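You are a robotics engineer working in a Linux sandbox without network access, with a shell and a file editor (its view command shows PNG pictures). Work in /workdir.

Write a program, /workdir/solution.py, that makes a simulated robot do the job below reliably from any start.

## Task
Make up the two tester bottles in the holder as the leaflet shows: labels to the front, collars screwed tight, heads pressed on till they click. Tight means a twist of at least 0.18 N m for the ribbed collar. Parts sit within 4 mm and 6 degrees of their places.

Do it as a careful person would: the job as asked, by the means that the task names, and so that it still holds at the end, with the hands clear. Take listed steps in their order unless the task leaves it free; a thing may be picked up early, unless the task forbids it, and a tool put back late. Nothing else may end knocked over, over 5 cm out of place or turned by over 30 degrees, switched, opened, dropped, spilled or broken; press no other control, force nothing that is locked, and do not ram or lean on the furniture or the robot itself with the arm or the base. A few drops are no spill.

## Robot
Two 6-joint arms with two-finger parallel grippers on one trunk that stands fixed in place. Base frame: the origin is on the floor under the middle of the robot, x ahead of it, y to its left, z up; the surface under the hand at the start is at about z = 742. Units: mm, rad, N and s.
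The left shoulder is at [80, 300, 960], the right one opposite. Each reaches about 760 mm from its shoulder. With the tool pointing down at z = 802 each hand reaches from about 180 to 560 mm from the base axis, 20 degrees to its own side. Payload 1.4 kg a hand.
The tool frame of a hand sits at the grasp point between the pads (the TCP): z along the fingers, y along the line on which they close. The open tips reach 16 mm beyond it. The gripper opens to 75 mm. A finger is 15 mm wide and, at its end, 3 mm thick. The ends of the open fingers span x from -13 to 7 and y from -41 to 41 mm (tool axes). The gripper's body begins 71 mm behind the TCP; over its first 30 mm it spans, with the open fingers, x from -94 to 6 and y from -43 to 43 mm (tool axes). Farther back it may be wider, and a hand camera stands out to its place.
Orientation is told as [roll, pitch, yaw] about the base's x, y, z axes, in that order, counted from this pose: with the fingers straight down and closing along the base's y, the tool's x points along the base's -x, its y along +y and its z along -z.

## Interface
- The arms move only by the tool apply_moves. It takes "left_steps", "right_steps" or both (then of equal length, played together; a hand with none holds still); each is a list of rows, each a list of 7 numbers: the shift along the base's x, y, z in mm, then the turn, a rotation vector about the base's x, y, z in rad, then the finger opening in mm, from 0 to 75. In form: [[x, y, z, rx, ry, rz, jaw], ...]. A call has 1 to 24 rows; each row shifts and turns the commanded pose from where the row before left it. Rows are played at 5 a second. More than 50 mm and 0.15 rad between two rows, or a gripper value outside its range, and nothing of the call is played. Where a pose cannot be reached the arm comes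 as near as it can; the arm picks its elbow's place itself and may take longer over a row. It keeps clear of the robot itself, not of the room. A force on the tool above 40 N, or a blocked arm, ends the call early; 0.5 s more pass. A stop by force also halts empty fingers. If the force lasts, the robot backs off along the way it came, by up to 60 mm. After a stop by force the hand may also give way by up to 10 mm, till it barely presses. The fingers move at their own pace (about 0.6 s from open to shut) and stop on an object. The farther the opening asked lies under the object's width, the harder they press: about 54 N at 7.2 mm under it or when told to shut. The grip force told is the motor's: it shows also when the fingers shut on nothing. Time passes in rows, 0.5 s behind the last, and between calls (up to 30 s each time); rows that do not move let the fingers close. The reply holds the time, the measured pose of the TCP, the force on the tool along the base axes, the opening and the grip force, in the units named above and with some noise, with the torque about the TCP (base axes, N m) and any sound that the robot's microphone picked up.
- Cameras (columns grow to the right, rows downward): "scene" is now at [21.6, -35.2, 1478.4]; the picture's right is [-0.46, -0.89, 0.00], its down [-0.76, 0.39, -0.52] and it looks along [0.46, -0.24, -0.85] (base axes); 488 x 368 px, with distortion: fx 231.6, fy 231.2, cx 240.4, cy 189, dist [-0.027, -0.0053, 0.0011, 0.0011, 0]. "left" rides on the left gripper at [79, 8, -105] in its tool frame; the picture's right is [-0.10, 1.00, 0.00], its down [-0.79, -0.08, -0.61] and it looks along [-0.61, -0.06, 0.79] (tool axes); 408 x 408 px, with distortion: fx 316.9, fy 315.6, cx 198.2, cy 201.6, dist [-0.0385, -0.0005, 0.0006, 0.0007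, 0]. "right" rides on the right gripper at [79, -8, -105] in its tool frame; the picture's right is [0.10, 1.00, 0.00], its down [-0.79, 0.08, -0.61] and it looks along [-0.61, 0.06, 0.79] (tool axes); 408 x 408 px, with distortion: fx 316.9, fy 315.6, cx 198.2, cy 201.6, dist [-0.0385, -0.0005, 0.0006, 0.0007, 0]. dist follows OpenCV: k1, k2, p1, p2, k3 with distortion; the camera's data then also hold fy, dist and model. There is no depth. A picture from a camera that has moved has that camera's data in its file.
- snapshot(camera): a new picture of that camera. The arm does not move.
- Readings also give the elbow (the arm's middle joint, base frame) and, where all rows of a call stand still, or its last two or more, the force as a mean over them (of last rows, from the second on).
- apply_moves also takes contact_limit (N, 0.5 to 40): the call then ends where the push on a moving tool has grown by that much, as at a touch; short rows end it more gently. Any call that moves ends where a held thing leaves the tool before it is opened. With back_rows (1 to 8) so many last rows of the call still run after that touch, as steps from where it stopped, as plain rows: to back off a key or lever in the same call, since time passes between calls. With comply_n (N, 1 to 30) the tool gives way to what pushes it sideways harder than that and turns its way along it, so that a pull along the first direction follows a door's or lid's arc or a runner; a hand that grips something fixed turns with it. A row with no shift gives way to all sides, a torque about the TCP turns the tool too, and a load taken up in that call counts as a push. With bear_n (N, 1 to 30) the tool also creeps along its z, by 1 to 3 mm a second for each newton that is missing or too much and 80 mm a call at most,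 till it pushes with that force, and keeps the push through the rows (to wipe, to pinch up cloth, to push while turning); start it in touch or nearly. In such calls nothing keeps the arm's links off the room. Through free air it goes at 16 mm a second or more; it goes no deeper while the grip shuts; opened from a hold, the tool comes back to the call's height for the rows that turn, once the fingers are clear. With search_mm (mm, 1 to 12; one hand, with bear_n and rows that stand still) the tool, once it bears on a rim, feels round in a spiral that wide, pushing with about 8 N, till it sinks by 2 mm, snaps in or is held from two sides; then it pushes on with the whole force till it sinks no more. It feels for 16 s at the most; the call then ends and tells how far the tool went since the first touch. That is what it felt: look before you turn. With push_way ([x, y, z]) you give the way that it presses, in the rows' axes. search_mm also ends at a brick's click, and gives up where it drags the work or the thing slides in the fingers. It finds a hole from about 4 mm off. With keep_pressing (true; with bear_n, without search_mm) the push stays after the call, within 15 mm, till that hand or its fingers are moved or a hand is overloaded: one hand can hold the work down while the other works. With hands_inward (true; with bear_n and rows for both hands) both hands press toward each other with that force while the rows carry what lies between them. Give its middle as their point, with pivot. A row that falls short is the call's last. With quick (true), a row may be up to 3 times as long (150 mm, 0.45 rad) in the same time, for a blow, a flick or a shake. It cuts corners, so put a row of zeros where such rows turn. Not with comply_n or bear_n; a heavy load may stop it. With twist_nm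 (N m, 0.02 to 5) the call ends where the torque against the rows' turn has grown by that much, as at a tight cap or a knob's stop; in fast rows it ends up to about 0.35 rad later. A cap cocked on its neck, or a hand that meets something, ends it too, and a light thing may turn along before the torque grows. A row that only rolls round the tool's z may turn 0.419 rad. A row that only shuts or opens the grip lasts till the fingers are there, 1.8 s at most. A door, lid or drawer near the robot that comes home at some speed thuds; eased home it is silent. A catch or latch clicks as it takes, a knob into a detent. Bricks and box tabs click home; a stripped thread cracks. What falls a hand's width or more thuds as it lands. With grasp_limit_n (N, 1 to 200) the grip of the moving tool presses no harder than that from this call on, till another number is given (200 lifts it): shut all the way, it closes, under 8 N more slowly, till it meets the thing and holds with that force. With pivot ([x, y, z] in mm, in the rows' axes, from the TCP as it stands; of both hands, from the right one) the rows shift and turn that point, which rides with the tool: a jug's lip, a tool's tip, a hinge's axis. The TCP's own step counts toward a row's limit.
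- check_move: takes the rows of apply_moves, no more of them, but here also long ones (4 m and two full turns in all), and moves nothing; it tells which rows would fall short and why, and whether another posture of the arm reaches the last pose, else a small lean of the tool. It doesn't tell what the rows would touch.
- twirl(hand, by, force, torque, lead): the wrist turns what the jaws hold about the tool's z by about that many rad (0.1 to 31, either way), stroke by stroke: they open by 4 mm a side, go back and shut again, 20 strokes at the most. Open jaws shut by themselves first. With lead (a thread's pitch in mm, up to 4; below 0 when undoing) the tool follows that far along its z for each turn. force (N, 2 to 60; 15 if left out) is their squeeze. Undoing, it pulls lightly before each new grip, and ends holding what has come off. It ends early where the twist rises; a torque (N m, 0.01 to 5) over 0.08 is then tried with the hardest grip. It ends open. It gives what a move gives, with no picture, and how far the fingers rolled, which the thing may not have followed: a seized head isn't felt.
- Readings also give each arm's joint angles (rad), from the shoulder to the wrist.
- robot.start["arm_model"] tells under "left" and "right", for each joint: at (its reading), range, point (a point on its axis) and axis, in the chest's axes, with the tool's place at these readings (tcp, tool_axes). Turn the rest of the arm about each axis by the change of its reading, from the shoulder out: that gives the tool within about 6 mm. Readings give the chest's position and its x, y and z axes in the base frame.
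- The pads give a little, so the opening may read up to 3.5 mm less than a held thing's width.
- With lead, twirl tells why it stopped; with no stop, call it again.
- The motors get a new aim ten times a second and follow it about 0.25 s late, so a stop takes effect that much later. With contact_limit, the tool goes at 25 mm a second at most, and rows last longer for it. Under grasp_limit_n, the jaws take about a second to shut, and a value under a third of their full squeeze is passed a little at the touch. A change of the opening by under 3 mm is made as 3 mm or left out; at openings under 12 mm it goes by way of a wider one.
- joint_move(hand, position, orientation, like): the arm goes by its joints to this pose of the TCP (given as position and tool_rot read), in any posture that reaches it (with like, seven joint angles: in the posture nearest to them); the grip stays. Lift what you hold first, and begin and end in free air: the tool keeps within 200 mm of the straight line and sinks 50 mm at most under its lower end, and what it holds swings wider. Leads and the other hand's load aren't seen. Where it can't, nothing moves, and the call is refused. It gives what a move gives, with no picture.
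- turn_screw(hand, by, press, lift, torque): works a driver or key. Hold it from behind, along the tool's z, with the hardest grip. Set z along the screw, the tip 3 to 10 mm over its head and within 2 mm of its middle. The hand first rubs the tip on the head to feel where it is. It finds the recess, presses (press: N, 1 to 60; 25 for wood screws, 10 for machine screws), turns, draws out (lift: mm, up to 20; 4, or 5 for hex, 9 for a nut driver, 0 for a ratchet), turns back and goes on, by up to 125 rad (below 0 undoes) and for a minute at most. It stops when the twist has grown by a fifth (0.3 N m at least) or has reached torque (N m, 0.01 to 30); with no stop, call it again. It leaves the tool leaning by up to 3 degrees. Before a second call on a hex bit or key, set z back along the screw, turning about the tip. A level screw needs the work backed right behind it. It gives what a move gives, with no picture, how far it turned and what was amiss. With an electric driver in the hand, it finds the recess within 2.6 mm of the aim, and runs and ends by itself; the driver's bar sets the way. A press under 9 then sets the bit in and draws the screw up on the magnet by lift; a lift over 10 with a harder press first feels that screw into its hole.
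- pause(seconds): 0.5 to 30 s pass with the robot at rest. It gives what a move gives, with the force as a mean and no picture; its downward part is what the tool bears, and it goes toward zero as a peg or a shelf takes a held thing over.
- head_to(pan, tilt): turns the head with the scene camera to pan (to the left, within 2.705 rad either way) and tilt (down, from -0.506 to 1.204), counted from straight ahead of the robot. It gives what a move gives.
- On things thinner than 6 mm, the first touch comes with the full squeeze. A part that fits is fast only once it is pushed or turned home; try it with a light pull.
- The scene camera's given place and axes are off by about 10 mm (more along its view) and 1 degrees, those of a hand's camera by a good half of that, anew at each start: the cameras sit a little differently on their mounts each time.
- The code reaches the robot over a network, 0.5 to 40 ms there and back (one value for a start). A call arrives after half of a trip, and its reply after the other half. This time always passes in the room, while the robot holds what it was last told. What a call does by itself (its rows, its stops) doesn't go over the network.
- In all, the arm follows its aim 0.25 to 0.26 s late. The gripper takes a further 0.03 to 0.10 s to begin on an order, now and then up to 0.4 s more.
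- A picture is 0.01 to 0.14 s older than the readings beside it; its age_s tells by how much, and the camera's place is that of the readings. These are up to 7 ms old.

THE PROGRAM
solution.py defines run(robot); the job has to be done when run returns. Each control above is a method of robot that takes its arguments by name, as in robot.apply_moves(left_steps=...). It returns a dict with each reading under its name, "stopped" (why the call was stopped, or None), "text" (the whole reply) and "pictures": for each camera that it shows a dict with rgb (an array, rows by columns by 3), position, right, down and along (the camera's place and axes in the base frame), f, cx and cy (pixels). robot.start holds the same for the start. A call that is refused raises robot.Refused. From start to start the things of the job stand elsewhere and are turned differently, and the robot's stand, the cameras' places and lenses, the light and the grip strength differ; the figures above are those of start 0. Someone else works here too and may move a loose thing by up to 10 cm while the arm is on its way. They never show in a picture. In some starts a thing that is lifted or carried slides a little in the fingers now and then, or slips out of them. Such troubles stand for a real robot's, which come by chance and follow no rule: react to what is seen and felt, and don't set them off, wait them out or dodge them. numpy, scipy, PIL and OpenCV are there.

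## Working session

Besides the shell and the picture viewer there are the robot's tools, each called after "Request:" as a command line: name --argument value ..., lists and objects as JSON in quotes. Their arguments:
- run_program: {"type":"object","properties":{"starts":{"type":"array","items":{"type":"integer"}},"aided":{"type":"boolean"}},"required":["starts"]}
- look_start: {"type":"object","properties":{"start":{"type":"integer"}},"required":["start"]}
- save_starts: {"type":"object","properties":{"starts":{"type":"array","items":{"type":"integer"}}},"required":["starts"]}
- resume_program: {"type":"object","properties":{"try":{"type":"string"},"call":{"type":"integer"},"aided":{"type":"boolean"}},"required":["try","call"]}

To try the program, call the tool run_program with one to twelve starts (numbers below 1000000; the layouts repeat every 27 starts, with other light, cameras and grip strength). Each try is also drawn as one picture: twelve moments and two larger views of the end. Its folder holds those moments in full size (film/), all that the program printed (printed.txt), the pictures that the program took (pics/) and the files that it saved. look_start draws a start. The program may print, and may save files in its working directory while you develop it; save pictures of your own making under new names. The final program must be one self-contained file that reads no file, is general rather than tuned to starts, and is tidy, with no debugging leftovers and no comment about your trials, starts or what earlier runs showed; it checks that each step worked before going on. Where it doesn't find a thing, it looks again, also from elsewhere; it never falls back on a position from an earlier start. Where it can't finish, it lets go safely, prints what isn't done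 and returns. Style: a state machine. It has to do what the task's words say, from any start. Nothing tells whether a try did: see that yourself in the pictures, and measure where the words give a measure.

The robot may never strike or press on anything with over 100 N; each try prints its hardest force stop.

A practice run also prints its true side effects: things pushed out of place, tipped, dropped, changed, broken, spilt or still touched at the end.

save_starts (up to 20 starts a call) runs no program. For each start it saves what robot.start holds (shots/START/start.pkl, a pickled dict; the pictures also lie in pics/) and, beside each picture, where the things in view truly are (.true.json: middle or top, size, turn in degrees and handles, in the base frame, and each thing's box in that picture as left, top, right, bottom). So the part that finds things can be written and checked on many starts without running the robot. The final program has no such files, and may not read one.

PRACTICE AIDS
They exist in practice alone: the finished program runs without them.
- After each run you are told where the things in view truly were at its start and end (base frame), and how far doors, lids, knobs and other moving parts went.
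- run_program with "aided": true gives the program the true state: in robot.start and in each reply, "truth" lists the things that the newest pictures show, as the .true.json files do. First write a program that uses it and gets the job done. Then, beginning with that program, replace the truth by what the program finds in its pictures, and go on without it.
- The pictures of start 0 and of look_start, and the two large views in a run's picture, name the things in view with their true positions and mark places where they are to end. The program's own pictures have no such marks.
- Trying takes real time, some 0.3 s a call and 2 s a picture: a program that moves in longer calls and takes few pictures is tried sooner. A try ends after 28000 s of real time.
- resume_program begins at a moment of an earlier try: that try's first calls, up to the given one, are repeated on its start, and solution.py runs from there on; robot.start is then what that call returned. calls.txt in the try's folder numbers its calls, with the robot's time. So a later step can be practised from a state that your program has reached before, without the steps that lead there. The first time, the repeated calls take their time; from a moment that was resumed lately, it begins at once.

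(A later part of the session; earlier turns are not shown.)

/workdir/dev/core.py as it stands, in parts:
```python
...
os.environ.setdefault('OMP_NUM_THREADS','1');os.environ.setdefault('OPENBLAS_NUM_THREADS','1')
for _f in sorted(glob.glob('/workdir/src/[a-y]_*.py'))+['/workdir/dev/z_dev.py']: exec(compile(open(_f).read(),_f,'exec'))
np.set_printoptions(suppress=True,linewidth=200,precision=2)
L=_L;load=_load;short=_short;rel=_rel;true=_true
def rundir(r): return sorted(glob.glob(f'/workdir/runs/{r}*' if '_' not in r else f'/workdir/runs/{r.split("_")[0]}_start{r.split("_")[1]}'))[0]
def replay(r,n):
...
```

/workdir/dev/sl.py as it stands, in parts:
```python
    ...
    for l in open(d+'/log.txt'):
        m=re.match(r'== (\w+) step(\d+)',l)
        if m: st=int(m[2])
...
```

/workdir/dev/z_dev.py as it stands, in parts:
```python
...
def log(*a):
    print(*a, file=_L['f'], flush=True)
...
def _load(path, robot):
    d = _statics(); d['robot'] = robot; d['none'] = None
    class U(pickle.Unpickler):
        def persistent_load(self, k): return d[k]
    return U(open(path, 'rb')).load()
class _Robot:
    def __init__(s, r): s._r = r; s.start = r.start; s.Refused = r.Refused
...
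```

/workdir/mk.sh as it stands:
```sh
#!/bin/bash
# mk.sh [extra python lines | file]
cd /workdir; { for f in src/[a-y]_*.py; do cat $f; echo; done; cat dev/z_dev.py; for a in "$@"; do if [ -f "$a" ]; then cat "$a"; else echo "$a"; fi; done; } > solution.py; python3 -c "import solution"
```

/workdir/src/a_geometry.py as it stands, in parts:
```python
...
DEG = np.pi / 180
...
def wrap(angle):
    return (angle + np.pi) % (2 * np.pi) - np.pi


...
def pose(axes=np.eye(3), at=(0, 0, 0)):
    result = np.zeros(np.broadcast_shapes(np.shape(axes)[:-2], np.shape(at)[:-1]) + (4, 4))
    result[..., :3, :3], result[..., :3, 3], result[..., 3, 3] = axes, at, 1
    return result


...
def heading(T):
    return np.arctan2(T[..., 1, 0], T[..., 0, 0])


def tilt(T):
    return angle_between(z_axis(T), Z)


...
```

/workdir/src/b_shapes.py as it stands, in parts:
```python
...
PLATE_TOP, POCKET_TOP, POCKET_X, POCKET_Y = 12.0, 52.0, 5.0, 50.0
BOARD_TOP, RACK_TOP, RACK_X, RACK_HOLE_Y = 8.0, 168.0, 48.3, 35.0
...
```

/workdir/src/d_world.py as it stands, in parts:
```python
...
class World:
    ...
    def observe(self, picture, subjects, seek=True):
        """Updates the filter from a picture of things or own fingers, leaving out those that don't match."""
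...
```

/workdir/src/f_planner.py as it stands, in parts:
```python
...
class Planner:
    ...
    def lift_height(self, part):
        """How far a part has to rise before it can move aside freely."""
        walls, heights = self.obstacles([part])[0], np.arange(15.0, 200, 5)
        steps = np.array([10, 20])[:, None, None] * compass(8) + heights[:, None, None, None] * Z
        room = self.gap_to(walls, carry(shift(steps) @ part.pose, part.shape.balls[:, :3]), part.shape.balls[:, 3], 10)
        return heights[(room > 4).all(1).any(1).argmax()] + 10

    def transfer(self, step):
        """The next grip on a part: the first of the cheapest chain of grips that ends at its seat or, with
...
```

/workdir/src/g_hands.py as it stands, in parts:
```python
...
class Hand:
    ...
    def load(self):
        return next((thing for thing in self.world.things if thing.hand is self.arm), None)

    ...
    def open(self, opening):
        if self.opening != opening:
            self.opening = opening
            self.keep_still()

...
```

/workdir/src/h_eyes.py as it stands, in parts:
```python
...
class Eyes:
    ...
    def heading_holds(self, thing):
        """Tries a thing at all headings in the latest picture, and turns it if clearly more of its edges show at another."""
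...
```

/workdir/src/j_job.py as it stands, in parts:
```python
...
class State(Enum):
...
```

```bash
cd /workdir && cat src/j_job.py
```

```text
# ------------------------------------------------------------------------------------------ job

BOTTLE_HOLD = Hold(height=147, width=23.4, force=25, pad=(-2, 0, 4))
RING_HOLD = Hold(height=10.5, width=36.5, force=12, pad=(0, 0, 9))
PUMP_HOLD = Hold(height=166, width=11.4, force=20, pad=(-1, 0, 6))
COLLAR_HOLD = Hold(height=13, width=32, force=20, pad=(-1, 0, 7),
                   spare=Hold(height=10, width=32, force=20, pad=(0, 0, 10.5)))
HEAD_HOLD = Hold(height=16, width=24, force=30, pad=(-1, 0, 6), azimuths=(-20, -10, 0, 10, 20, 160, 170, 180, 190, 200),
                 spare=Hold(height=14.5, width=24, force=20, pad=(0, 0, 12), azimuths=(-130, -50, 0, 50, 130, 180)))
PUMP_SEAT = NECK_TOP - FLANGE
RACK_PLACES = shift([(RACK_X, y, RACK_TOP - FLANGE) for y in (RACK_HOLE_Y, -RACK_HOLE_Y)])
THREAD_LENGTH, THREAD_PITCH = 6.0, 3.0
FIRM_GRIP, HARDEST_PRESS = 45, 31
SCREWING, PROVING = (29, 0.45), (11, 0.38)  # the pace of a stroke and the twist that ends it
SETBACKS_PER_STEP = 8


def leaflet(world):
    """The steps in the leaflet's order, the green bottle's part before the pink one's."""
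    steps = [Step(bottle, BOTTLE_HOLD, world.holder, shift((POCKET_X, y, PLATE_TOP)), (POCKET_TOP - PLATE_TOP,))
             for bottle, y in zip(world.bottles, (POCKET_Y, -POCKET_Y))]
    for parts, hold, seat, gates, proud in ((world.rings, RING_HOLD, SHOULDER_TOP, (NECK_TOP - SHOULDER_TOP,), 0),
                                            (world.pumps, PUMP_HOLD, PUMP_SEAT, (FLANGE + 2, 36), 0),
                                            (world.collars, COLLAR_HOLD, NECK_TOP - 15, (53, 35, 25, 16), THREAD_LENGTH),
                                            (world.heads, HEAD_HOLD, PUMP_SEAT + STEM_STEP, (STEM_TOP - STEM_STEP,), 0)):
        steps += [Step(part, hold, bottle, shift(seat * Z), gates, proud) for part, bottle in zip(parts, world.bottles)]
    return steps


class State(Enum):
    SURVEY = auto()
    INSPECT = auto()
    CHOOSE = auto()
    LOCATE = auto()
    PICK = auto()
    SET_ASIDE = auto()
    CARRY = auto()
    INSERT = auto()
    PRESS = auto()
    RELEASE = auto()
    CHECK = auto()
    TIGHTEN = auto()
    RECOVER = auto()
    FINISH = auto()
    DONE = auto()


class Job:
    """The state machine. Each state is a method that gives the next state, or raises Trouble."""

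    def __init__(self, robot):
        self.robot, self.world = robot, World(robot.start)
        self.planner = Planner(self.world)
        self.hands = {arm: Hand(robot, self.planner, arm) for arm in self.world.arms.values()}
        self.eyes = Eyes(robot, self.planner, self.hands)
        self.steps = leaflet(self.world)
        self.step, self.transfer = self.steps[0], None
        self.state = self.fallback = State.SURVEY

    @property
    def hand(self):
        return self.hands[self.transfer.arm]

    @property
    def helper(self):
        return self.hands[self.world.other(self.transfer.arm)]

    def run(self):
        while self.state is not State.DONE:
            self.advance()

    def advance(self):
        try:
            self.state = getattr(self, self.state.name.lower())()
        except (Trouble, self.robot.Refused) as trouble:
            print(f"{self.step}: {trouble}")
            self.step.setbacks += 1
            self.state = State.RECOVER if self.step.setbacks <= SETBACKS_PER_STEP else State.FINISH

    def survey(self):
        """Clears the view and finds the large things with the head's camera, or else with the raised hands."""
        world, (left, right) = self.world, self.hands.values()
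        for hand in (left, right):
            hand.swing()
            self.eyes.set_camera(hand.arm)
        wanted = [world.holder, world.pump_board, *world.bottles, world.bottle_board]
        for hand, angle in ((None, 0), (None, 25), (None, -25), (left, -20), (right, -20)):
            if hand:
                hand.swing(angle * DEG)
            else:
                self.robot.head_to(pan=angle * DEG, tilt=1.0)
            self.eyes.look(hand.arm.name if hand else "scene")
            for thing in wanted:
                if not thing.known:
                    self.eyes.find(thing, origin(world.holder.pose) if world.holder.known else BENCH_MIDDLE, 480)
            if all(thing.known for thing in wanted):
                for bottle in world.bottles:
                    self.eyes.find(bottle, origin(bottle.pose), 50)
                self.fallback = State.INSPECT
                return State.INSPECT
        raise Trouble("not found: " + ", ".join(thing.name for thing in wanted if not thing.known))

    def inspect(self):
        """Looks at the work with each hand, which finds the small parts and the arm's own errors."""
        world = self.world
        for arm, board, parts in ((world.arms["left"], world.bottle_board, world.rings),
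                                  (world.arms["right"], world.pump_board, world.collars + world.heads)):
            middle = carry(world.holder.pose, 30 * Z)
            self.hands[world.other(arm)].park()
            self.eyes.go_and_look(arm, middle, distance=400, behind=[world.holder])
            for aside in (-25 * DEG, 25 * DEG):
                spot = carry(board.pose, 60 * Z)
                matches = self.eyes.go_and_look(arm, spot, arm.bearing(spot) + aside, 300)
                for part in parts:
                    if not part.known or matches[part].due > 30 and matches[part].share < 0.65:
                        self.eyes.find(part, spot, 220)
            if board is world.pump_board:
                for pump, place in zip(world.pumps, board.pose @ RACK_PLACES):
                    world.put(pump, place, spread((1, 1, 0), (1.5, 1.5, 0.3)), board, frame=place @ shift(FLANGE * Z))
                self.eyes.go_and_look(arm, carry(board.pose, (RACK_X, 0, RACK_TOP)), distance=260, dip=20 * DEG, behind=[board])
            for aside in (-30 * DEG, 30 * DEG):
                self.eyes.go_and_look(arm, middle, arm.bearing(middle) + aside, 240, behind=[world.holder])
            self.hands[arm].park()
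        self.fallback = State.CHOOSE
        return State.CHOOSE

    def choose(self):
        """Takes the first step that is not done, after a glance whether the large things still stand where they did."""
        step = next((step for step in self.steps if not step.done), None)
        if step is None:
            return State.FINISH
        self.step = step
        self.eyes.glance("scene")
        if step.placed:
            return State.TIGHTEN
        if not step.part.known:
            return State.LOCATE
        if not step.part.hand:
            return State.PICK
        return State.CARRY if self.transfer.stop is None else State.SET_ASIDE

    def views_of(self, point, dip, behind=()):
        """Brings one hand's camera after the other to see a point."""
        for arm in sorted(self.hands, key=lambda arm: -arm.side * point[1]):
            self.hands[self.world.other(arm)].park()
            azimuth = arm.bearing(point) + self.world.random.normal(0, 0.15 * self.step.setbacks)
            if self.eyes.go_and_look(arm, point, azimuth, 260, dip, behind):
                yield arm

    def locate(self):
        """Searches for the part: in the seat or the rack that it may have dropped into, then on the bench, from
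        the place where it was last seen outward."""
        world, step, part = self.world, self.step, self.step.part
        last = carry(part.pose, part.shape.middle) * (X + Y) + origin(world.table.pose) * Z
        nests = [(step.base, step.seat @ shift(step.proud * Z), State.CHECK)]
        nests += [(world.pump_board, place, State.PICK) for pump, place in zip(world.pumps, RACK_PLACES) if pump is part]
        for base, place, onward in nests:
            pinch = place @ shift(step.hold.height * Z)
            if np.linalg.norm((origin(base.pose @ pinch) - last)[:2]) < 70:
                for _ in self.views_of(origin(base.pose @ pinch), 25 * DEG, [base, *world.stack_on(base)]):
                    if self.eyes.confirm(part, base.pose @ place, base.pose @ pinch, base):
                        return onward
        for spot in self.search_spots(last):
            for _ in self.views_of(spot + 55 * Z, 55 * DEG):
                if self.eyes.find(part, spot, 250):
                    return State.PICK
        raise Trouble("it is nowhere to be seen")

    def search_spots(self, last):
        """Where to look: at the last place, where the head's camera makes the part out, and round about."""
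        part = self.step.part
        yield last
        for hand in self.hands.values():
            hand.park()
        self.eyes.look("scene")
        if self.eyes.find(part, last, 450):
            self.world.lose(part)
            yield carry(part.pose, part.shape.middle)
        yield from last + 170 * compass(6)

    def pick(self):
        """Goes up to the part under the hand's camera, grips it and lifts it free."""
        world, part = self.world, self.step.part
        self.transfer = self.planner.transfer(self.step)
        hand, arm, hold, grip = self.hand, self.transfer.arm, self.transfer.hold, self.transfer.grip
        self.helper.park()
        hand.open(min(hand.opening, hold.opening))
        hand.travel(backed_off(part.pose @ grip))
        hand.open(hold.opening)
        world.loosen(part, spread((0, 0, 3), (2, 2, 0)), shift(origin(part.pose @ grip)))
        self.expect(self.eyes.glance(arm.name)[part].good)
        self.check_nozzle()
        hand.move(backed_off(part.pose @ grip, 18))
        self.expect(not self.eyes.look(arm.name)[part].bad)
        hand.settle(part.pose @ grip, 0.8)
        self.expect(not self.eyes.look(arm.name)[part].bad)
        lift = self.planner.lift_height(part)
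        hand.shut(hold.force)
        if not -5 < arm.gap - hold.width < 2:
            raise Trouble("the fingers missed it")
        self.take_up()
        hand.move(shift(lift * Z) @ arm.pose)
        return State.CHOOSE

    def expect(self, seen):
        """Gives up a part that is not seen at its place for lost."""
        if not seen:
            self.world.lose(self.step.part)
            raise Trouble("it is not where it was")

    def check_nozzle(self):
        if self.step.part in self.world.heads and not self.eyes.heading_holds(self.step.part):
            raise Trouble("its nozzle points another way than it seemed")

    def take_up(self):
        """Enters the part as held: the fingers have brought its axis into their middle plane."""
        part, arm = self.step.part, self.transfer.arm
        across, pinch = arm.pose[:3, 1], carry(part.pose, self.transfer.hold.height * Z)
        centred = aligned(part.pose, z_axis(part.pose) - across * (across @ z_axis(part.pose)), pinch)
        centred = shift(across * (across @ (origin(arm.pose) - pinch))) @ centred
        self.world.put(part, centred, spread(3, (1.5, 0.7, 1.5)), beside=arm, hand=arm, frame=arm.pose)

    def tool_for(self, goal):
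        """The tool pose that brings the held part to a goal; a round part keeps its heading."""
        part = self.step.part
        if part.shape.round:
            goal = pose(aligned(part.pose, z_axis(goal))[:3, :3], origin(goal))
        return goal @ inverse(part.local)

    def watch(self, sway=0.0):
        """Looks with both hands how the held part sits in the fingers and over its base, which a touch may sway."""
        world, part, base, tool = self.world, self.step.part, self.step.base, self.hand.arm.pose
        if base in world.bottles:
            world.jostle(world.stack_on(base), spread((0.5, 0.5, 0.3), (0.3, 0.3, 0)), base.pose)
            world.tie(base, world.holder, aligned(base.pose, z_axis(world.holder.pose)), spread((sway + 0.1, sway + 0.1, 90), 100))
        self.world.loosen(part, spread(0.7, 0.4), tool)
        return [self.eyes.track(part, hand.arm.name, spread((2, 6, 2), (3, 1, 3)), tool) for hand in (self.hand, self.helper)]

    def bring_helper(self, points, behind):
        """Has the free hand look at the held part from the side."""
        arm = self.transfer.arm
        facing = np.arctan2(-arm.pose[0, 1], arm.pose[1, 1])
        return self.eyes.go_and_look(self.helper.arm, points, facing + arm.side * 85 * DEG, 220, 20 * DEG, behind)

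    def set_aside(self):
        """Puts the part down on the table, to take it again with another grip."""
        part, hand = self.step.part, self.hand
        stop = self.planner.nearest_stop(part, self.transfer.hold) if self.transfer.stop is None else self.transfer.stop
        self.helper.park()
        hand.travel(shift(30 * Z) @ stop @ inverse(part.local))
        self.bring_helper(carry(part.pose, part.shape.middle), [part])
        self.watch()
        hand.move(self.tool_for(shift(6 * Z) @ stop), 6)
        self.watch()
        hand.move(self.tool_for(stop), 3)
        self.let_go()
        self.world.set_down(part, stop, 3)
        hand.move(backed_off(hand.arm.pose))
        self.eyes.look(hand.arm.name)
        return State.CHOOSE

    def let_go(self):
        part, hand = self.step.part, self.hand
        self.world.put(part, part.pose, spread(2, 2), beside=part, frame=hand.arm.pose)
        hand.open(self.transfer.hold.opening)

    def carry(self):
        """Brings the part over its seat."""
        step, hand, arm = self.step, self.hand, self.transfer.arm
        part, rise = step.part, step.entry + self.planner.HOVER
        tools = step.goal @ turn(Z, np.arange(0, 360, 5) * DEG if part.shape.round else np.zeros(1)) @ inverse(part.local)
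        stack = self.world.stack_on(step.base)
        cost = self.planner.handling_cost(arm, tools, rise, step.hold, stack + [part])
        if not np.isfinite(cost.min()):
            return State.SET_ASIDE
        self.helper.park()
        hand.travel(shift(rise * Z) @ tools[cost.argmin()])
        self.world.jostle(stack, spread((0, 0, 1), (1, 1, 0)), step.base.pose)
        self.world.loosen(part, spread((1, 3, 1), (1.5, 0.3, 1.5)), arm.pose)
        if self.bring_helper(carry(step.goal, np.outer(step.entry + np.array([-10, 0, 15]), Z)), stack + [part])[step.base].bad:
            raise Trouble(f"the {step.base.name} is not where it was")
        if not any(match.good for match in self.watch()):
            raise Trouble("it can't be made out in the fingers")
        return State.PRESS if part in self.world.heads else State.INSERT

    def line_up(self, above):
        """Steers the held part by sight to a point in the frame of its seat."""
        for _ in range(4):
            self.hand.settle(self.tool_for(self.step.goal @ shift(above)), 0.7)
            self.watch()
            if np.linalg.norm((origin(self.step.offset) - above)[:2]) < 1:
                break

    def insert(self):
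        """Lowers the part through each narrow place; where it catches, it is lifted and tried a little aside."""
        step, hand = self.step, self.hand
        for gate in step.gates:
            for tries, aside in enumerate([0 * Z, 0 * Z, *1.3 * compass(4)]):
                if tries or gate == step.entry or np.linalg.norm(origin(step.offset) - (gate + 4) * Z) > 1.5:
                    self.line_up((gate + 4) * Z + aside)
                hand.move(self.tool_for(step.goal @ shift((gate - 6) * Z + aside)), 5)
                self.watch(sway=2)
                if origin(step.offset)[2] < gate - 2:
                    break
            else:
                raise Trouble("it catches on the way to its seat")
        hand.move(self.tool_for(step.goal @ shift((step.proud + 0.3) * Z)), 5)
        return State.RELEASE

    def press(self):
        """Presses the head on until it clicks. It can't be turned after that, so its nozzle is checked first."""
        step, hand = self.step, self.hand
        hand.shut(FIRM_GRIP)
        self.eyes.look(hand.arm.name)
        self.check_nozzle()
        self.line_up((step.entry + 3) * Z)
        hand.move(self.tool_for(step.goal @ shift((step.entry - 2) * Z)), 3)
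        home = self.tool_for(step.goal)
        step.done = hand.press(home, HARDEST_PRESS)
        hand.move(home)
        return State.RELEASE

    def release(self):
        self.world.jostle(self.world.stack_on(self.step.base), spread((0, 0, 0.5), (0.7, 0.7, 0)), self.step.base.pose)
        self.let_go()
        self.hand.move(backed_off(self.hand.arm.pose))
        return State.CHECK

    def check(self):
        """Sees whether the part stays at its seat."""
        step, world = self.step, self.world
        pinch = step.part.pose @ shift(step.hold.height * Z)
        matches = [self.eyes.track(step.part, arm.name, spread(5, 4), pinch)
                   for arm in sorted(self.hands, key=lambda arm: -np.linalg.norm(origin(arm.pose) - origin(pinch)))]
        seen = any(match.good for match in matches)
        self.expect(seen or step.done)
        if not seen or not step.sits(step.proud):
            raise Trouble("it does not sit right")
        if step.part in world.heads and not step.done and origin(step.offset)[2] > 1.2:
            raise Trouble("it did not click")
        world.tie(step.part, step.base, self.levelled(step.proud), spread((0.3, 0.3, 30), (3, 3, 0.4)))
        step.placed, step.done = True, not step.proud
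        return State.CHOOSE

    def levelled(self, height):
        """The part's pose at a height over its seat, turned as it is now."""
        goal = self.step.goal
        return pose(aligned(self.step.part.pose, z_axis(goal))[:3, :3], carry(goal, height * Z))

    def tighten(self):
        """Screws the collar down stroke by stroke, until it has twice withstood the twist from a new grip."""
        step, world = self.step, self.world
        arm, tools = self.planner.stroke(step)
        grips, swept = inverse(step.goal) @ tools, np.abs(np.unwrap(heading(tools)) - heading(tools[0]))
        self.transfer = Transfer(arm, step.hold, grips[0])
        hand, proud = self.hand, np.clip(origin(step.offset)[2], 0, step.proud)
        self.helper.park()
        hand.open(min(hand.opening, step.hold.opening))
        hand.travel(backed_off(shift(proud * Z) @ tools[0]))
        hand.open(step.hold.opening)
        if self.eyes.look(arm.name)[step.part].bad:
            raise Trouble("it is not where it was")
        hand.move(shift(proud * Z) @ step.goal @ grips[0])
        self.eyes.look(arm.name)
        withstood, resisted = 0, False
        for _ in range(int(6 * np.pi / swept[-1]) + 14):
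            heights = np.maximum(proud - swept / (2 * np.pi) * THREAD_PITCH, 0)
            tools = shift(heights[:, None] * Z) @ step.goal @ grips
            hand.shut(FIRM_GRIP)
            start = arm.pose
            resisted = hand.twist(shift(-0.7 * Z * (proud > 0)) @ tools, *(PROVING if resisted else SCREWING))
            turned = -heading(arm.pose @ inverse(start))
            hand.open(step.hold.opening)
            withstood = withstood + 1 if resisted and turned < 5 * DEG else 0
            if withstood == 2:
                break
            proud = 0.0 if resisted else heights[-1]
            hand.follow(arm.solve(shift(proud * Z) @ step.goal @ grips[swept <= max(turned, 0)][::-1]), 45)
        hand.move(backed_off(arm.pose))
        world.jostle(world.stack_on(step.base), spread((0.1, 0.1, 2), (1.5, 1.5, 0)), step.base.pose)
        for each in self.steps:
            if each.base is step.base and each.placed:
                play = 1.2 if each.part in world.rings else 0.4
                world.put(each.part, each.goal, spread((0.2, 0.2, 0), (play, play, 2 if each is step else 0.3)), step.base,
                          frame=step.goal)
        if not self.eyes.look(arm.name)[step.part].good or not step.sits() or withstood < 2:
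            raise Trouble("it did not go down tight")
        step.done = True
        return State.CHOOSE

    def recover(self):
        """Gets the hands clear after a setback, and notes a part that has left the fingers. A head that is on its
        stem is never pulled at; any other part that keeps giving trouble is taken anew."""
        step = self.step
        for arm, hand in self.hands.items():
            hand.keep_still()
            if hand.load and arm.gap < 3:
                self.world.lose(hand.load)
            if hand.load in self.world.heads and step.is_in():
                return State.RELEASE
            if hand.load:
                hand.move(shift(self.planner.lift_height(hand.load) * Z) @ arm.pose)
            elif min(self.planner.clearance(arm, arm.joints)) < 12:
                hand.open(hand.opening or min(arm.gap + 12, WIDE_OPEN))
                hand.move(backed_off(arm.pose))
        if step.part.hand and step.setbacks % 2 == 0:
            return State.SET_ASIDE
        for hand in sorted(self.hands.values(), key=lambda hand: hand.load is not None):
            hand.park()
        return self.fallback

    def finish(self):
        """Puts down what is still held, draws the hands clear and tells what is not done."""
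        for means in (self.release,) if self.step.is_in() else (self.set_aside, self.release):
            with contextlib.suppress(Trouble, self.robot.Refused):
                if self.step.part.hand:
                    means()
        for hand in self.hands.values():
            with contextlib.suppress(Trouble, self.robot.Refused):
                hand.park()
        undone = [str(step) for step in self.steps if not (step.placed and step.done)]
        print("Not done: " + "; ".join(undone) if undone else "Both testers are made up.")
        return State.DONE


def run(robot):
    Job(robot).run()
```

```bash
cd /workdir && python3 - <<'E'
s=open('dev/z_dev.py').read()
s=s.replace("    return U(open(path, 'rb')).load()\n","""    job = U(open(path, 'rb')).load(); w = job.world
    if not hasattr(w, 'floor_heights'): w.floor_heights = {w.holder: PLATE_TOP, w.bottle_board: BOARD_TOP, w.pump_board: BOARD_TOP}
    if not hasattr(job, 'fallback'): job.fallback = State.CHOOSE
    if job.transfer and not hasattr(job.transfer, 'hold'): job.transfer.hold = job.step.hold
    return job
""")
open('dev/z_dev.py','w').write(s)
E
cat dev/t4.py | head -40; cat ed.py; cat lg.sh
cat > dev/t6.py <<'E'
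from core import *
import time,sys,re
for r,n in [('025_11',189),('025_11',195)]:
    job,pic=replay(r,n); p=job.step.part
    m=job.world.observe(pic,[t for t in job.world.things[1:] if t.known])
    t=time.time(); h0=heading(p.pose)/DEG; ok=job.eyes.heading_holds(p)
    print(r,n,job.state,p.name,m[p],ok,round(h0),round(heading(p.pose)/DEG),true(p)['yaw']+90,round(time.time()-t,1))
E
cd dev && python3 t6.py
```

```text
import core
from core import *
import pickle,sys,time,json
core.DEBUG=len(sys.argv)==2
def truth(s):
    return json.load(open(f'../shots/{s}/pics/000_scene.true.json'))['things']
NM={'holder':'bottle holder','green ring':'green neck ring','pink ring':'pink neck ring','collar':'ribbed collar','head':'pump head'}
for s in sys.argv[1:]:
    st=pickle.load(open(f'../shots/{s}/start.pkl','rb'));w=World(st);pic=Picture('scene',st['pictures']['scene']);F=Finder(w,pic);t0=time.time();o=''
    for t in [w.holder,w.pump_board,*w.bottles]:
        ok=F.find(t,origin(w.holder.pose) if w.holder.known else np.array([450,0,0]),450)
        T=[x for x in truth(s) if x['name']==NM.get(t.name,t.name)]
        n=''.join(x[:2] for x in t.name.split())
        if not ok: o+=f' {n}:--'+'!'*bool(T);continue
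        if not T: o+=f' {n}:?';continue
        c=carry(t.pose,t.shape.middle);x=min(T,key=lambda x:np.linalg.norm(c-x['centre']))
        o+=f" {n}:{np.linalg.norm(c-x['centre']):.0f}"+('' if t.shape.round else f"/{wrap(heading(t.pose)-(x['yaw']+90)*DEG)/DEG:.0f}")+"L"*int(tilt(t.pose)>.5)
    print(s,'%.0fs'%(time.time()-t0),o)
def sub(p,*pairs):
    p='/workdir/'+p;s=open(p).read()
    for a,b in zip(pairs[::2],pairs[1::2]):
        assert a in s,(p,a);s=s.replace(a,b)
    open(p,'w').write(s)
def cut(p,a,b,new):
    p='/workdir/'+p;s=open(p).read();i=s.index(a);j=s.index(b,i) if b else len(s);open(p,'w').write(s[:i]+new+s[j:])
#!/bin/bash
# lg.sh RUN from to [calls]: log section, pictures reduced to the working part
python3 - "$@" <<'P'
import sys,re,glob
r=sys.argv[1];d=sorted(glob.glob(f'/workdir/runs/{r}*' if '_' not in r else f'/workdir/runs/{r.split("_")[0]}_start{r.split("_")[1]}'))[0]
N=['grbo','pibo','grri','piri','pu0','pu1','co0','co1','he0','he1'];on=False;i=-1
for l in open(d+'/log.txt'):
    m=re.match(r'== \w+ step(-?\d+)',l)
    if m: i=int(m[1])
    if on and re.search(sys.argv[3],l): break
    on=on or re.search(sys.argv[2],l)
    if not on: continue
    if l.startswith('   ') and len(sys.argv)<5 and not l.startswith('    ^'): continue
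    if l.startswith('  p') and i>=0: l=re.sub(r' (ho|bobo|pubo|grbo|pibo|grri|piri|pu\d|co\d|he\d)(\d+:\d+)',lambda m:m[0] if m[1] in(N[i],N[i%2] if i>1 else 'ho',N[4+i%2] if i>5 else '') else '',l)
    print(re.sub(r'\[ ','[',re.sub(r'(?<=\S) +',' ',l.rstrip()))[:330])
P
025_11 189 State.PICK head Match(due=110, share=0.5545032193472875) False 1 151 151.0 1.3
025_11 195 State.PRESS head Match(due=108, share=0.6331658989938155) False 4 159 155.0 1.7
```

```bash
cd /workdir/dev && cat > t6.py <<'E'
from core import *
import time,sys,re
for d in sorted(glob.glob('/workdir/runs/025_*')):
    r='025_'+d.split('start')[1]; st=None; first=False; out=''
    for l in open(d+'/log.txt'):
        m=re.match(r'== (\w+) step(\d+)',l)
        if m: st=m[1] if int(m[2])>=8 else None; first=True
        m=re.match(r'  p(\d+) ',l)
        if m and first and st in('PICK','PRESS'):
            first=False
            job,pic=replay(r,int(m[1])); p=job.step.part
            mm=job.world.observe(pic,[t for t in job.world.things[1:] if t.known])
            h0=heading(p.pose)/DEG; ok=job.eyes.heading_holds(p)
            tr=true(p)
            out+=f" {st[:2]}{'' if ok else '!!'} {wrap(heading(p.pose)-(tr['yaw']+90)*DEG)/DEG:.0f}"
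    print(r,out,flush=True)
E
time python3 t6.py
```

```text
025_10  PI -0 PR -1 PI -0 PR 1
025_11  PI -0 PR 1 PI!! -0 PR!! 4 PI!! 1 PR!! -48 PR!! 0 PR!! 1 PR!! 1
025_12  PI -0 PR 1 PI 0 PR 0
025_15  PI 0 PR -0 PI 1 PR -1
025_16  PI -1 PR -1 PI -1 PR -0
025_17  PI 0 PR -0 PI 0 PR 0
025_18  PI 0 PR 1 PI 0 PR 1
025_23  PI -1 PR -1 PI -1 PR 0
025_5  PI -0 PR -0 PI 0 PR 0
025_7  PI -3 PR -2 PI -3 PR -2
025_8  PI 0 PR -0 PI 0 PR -0
025_9  PI!! 6
real	1m31.814s
user	1m30.616s
sys	0m1.315s
```

```bash
cd /workdir/dev && cat > t7.py <<'E'
from core import *
import time,sys,re
# normal transfers + lift heights from the PICK pickles
for r in sys.argv[1:]:
    d=rundir(r); out=''
    for f in sorted(glob.glob(d+'/st/c*_PICK.job'),key=lambda f:int(os.path.basename(f)[1:].split('_')[0])):
        job=load(f,None); L['job']=job; t=time.time()
        try:
            tr=job.planner.transfer(job.step)
            out+=f" {short(job.step.part)}:{tr.arm.name[0]}{180-tilt(job.step.part.pose@tr.grip)/DEG:.0f}{'' if tr.stop is None else 'S'}/L{job.planner.lift_height(job.step.part):.0f}/{time.time()-t:.0f}s"
        except Trouble as e: out+=f" {short(job.step.part)}:FAIL"
    print(r,out,flush=True)
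E
time python3 t7.py 025_5 025_9 025_11 025_18 025_23 025_7
```

```text
025_5  grbo:r40/L25/0s pibo:r50/L25/0s grri:l40/L25/0s piri:r48/L25/0s pu0:r50/L165/0s pu1:r50/L165/0s co0:r40/L25/0s co0:r40/L25/0s co1:r41/L25/0s he0:r30/L25/0s he1:r30/L25/0s
025_9  grbo:l30/L25/0s pibo:l40/L25/0s grri:l30/L25/0s piri:l40/L25/0s pu0:r60/L165/0s pu1:r50/L165/0s co0:l40/L25/0s co1:l40/L25/0s co1:FAIL he0:r50/L25/0s he0:FAIL he0:FAIL he0:FAIL he0:FAIL he0:FAIL he0:FAIL he0:FAIL he0:FAIL
025_11  grbo:l40/L25/0s pibo:l40/L25/0s grri:l30/L25/0s piri:r30/L25/0s pu0:r50/L165/0s pu1:r50/L165/0s co0:r40/L25/0s co1:r40/L25/0s he0:r40/L25/0s he1:r40/L25/0s he1:r54/L25/0s
025_18  grbo:l40/L25/0s pibo:l40/L25/0s grri:l30/L25/0s piri:l40/L25/0s pu0:r60/L165/0s pu1:r60/L165/0s co0:r27/L25/0s co1:r40/L25/0s he0:r50/L25/0s he1:r40/L25/0s
025_23  grbo:l30/L25/0s pibo:l30/L25/0s grri:l11/L25/0s piri:l20/L25/0s pu0:r60/L165/0s pu1:r50/L165/0s co0:l40/L25/0s co1:l40/L25/1s he0:l50/L25/0s he1:r40/L25/0s
025_7  grbo:r40/L25/0s pibo:r50/L25/0s grri:r44/L25/0s piri:r30/L25/0s pu0:r50/L165/0s pu1:r40/L165/0s co0:r30/L25/0s co1:r40/L25/0s he0:r40/L25/0s he1:r30/L25/0s
real	0m45.404s
user	0m45.058s
sys	0m0.178s
```

```bash
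cd /workdir && ./mk.sh && rm -rf src_v3 && cp -r src src_v3
```

```text
(no output)
```

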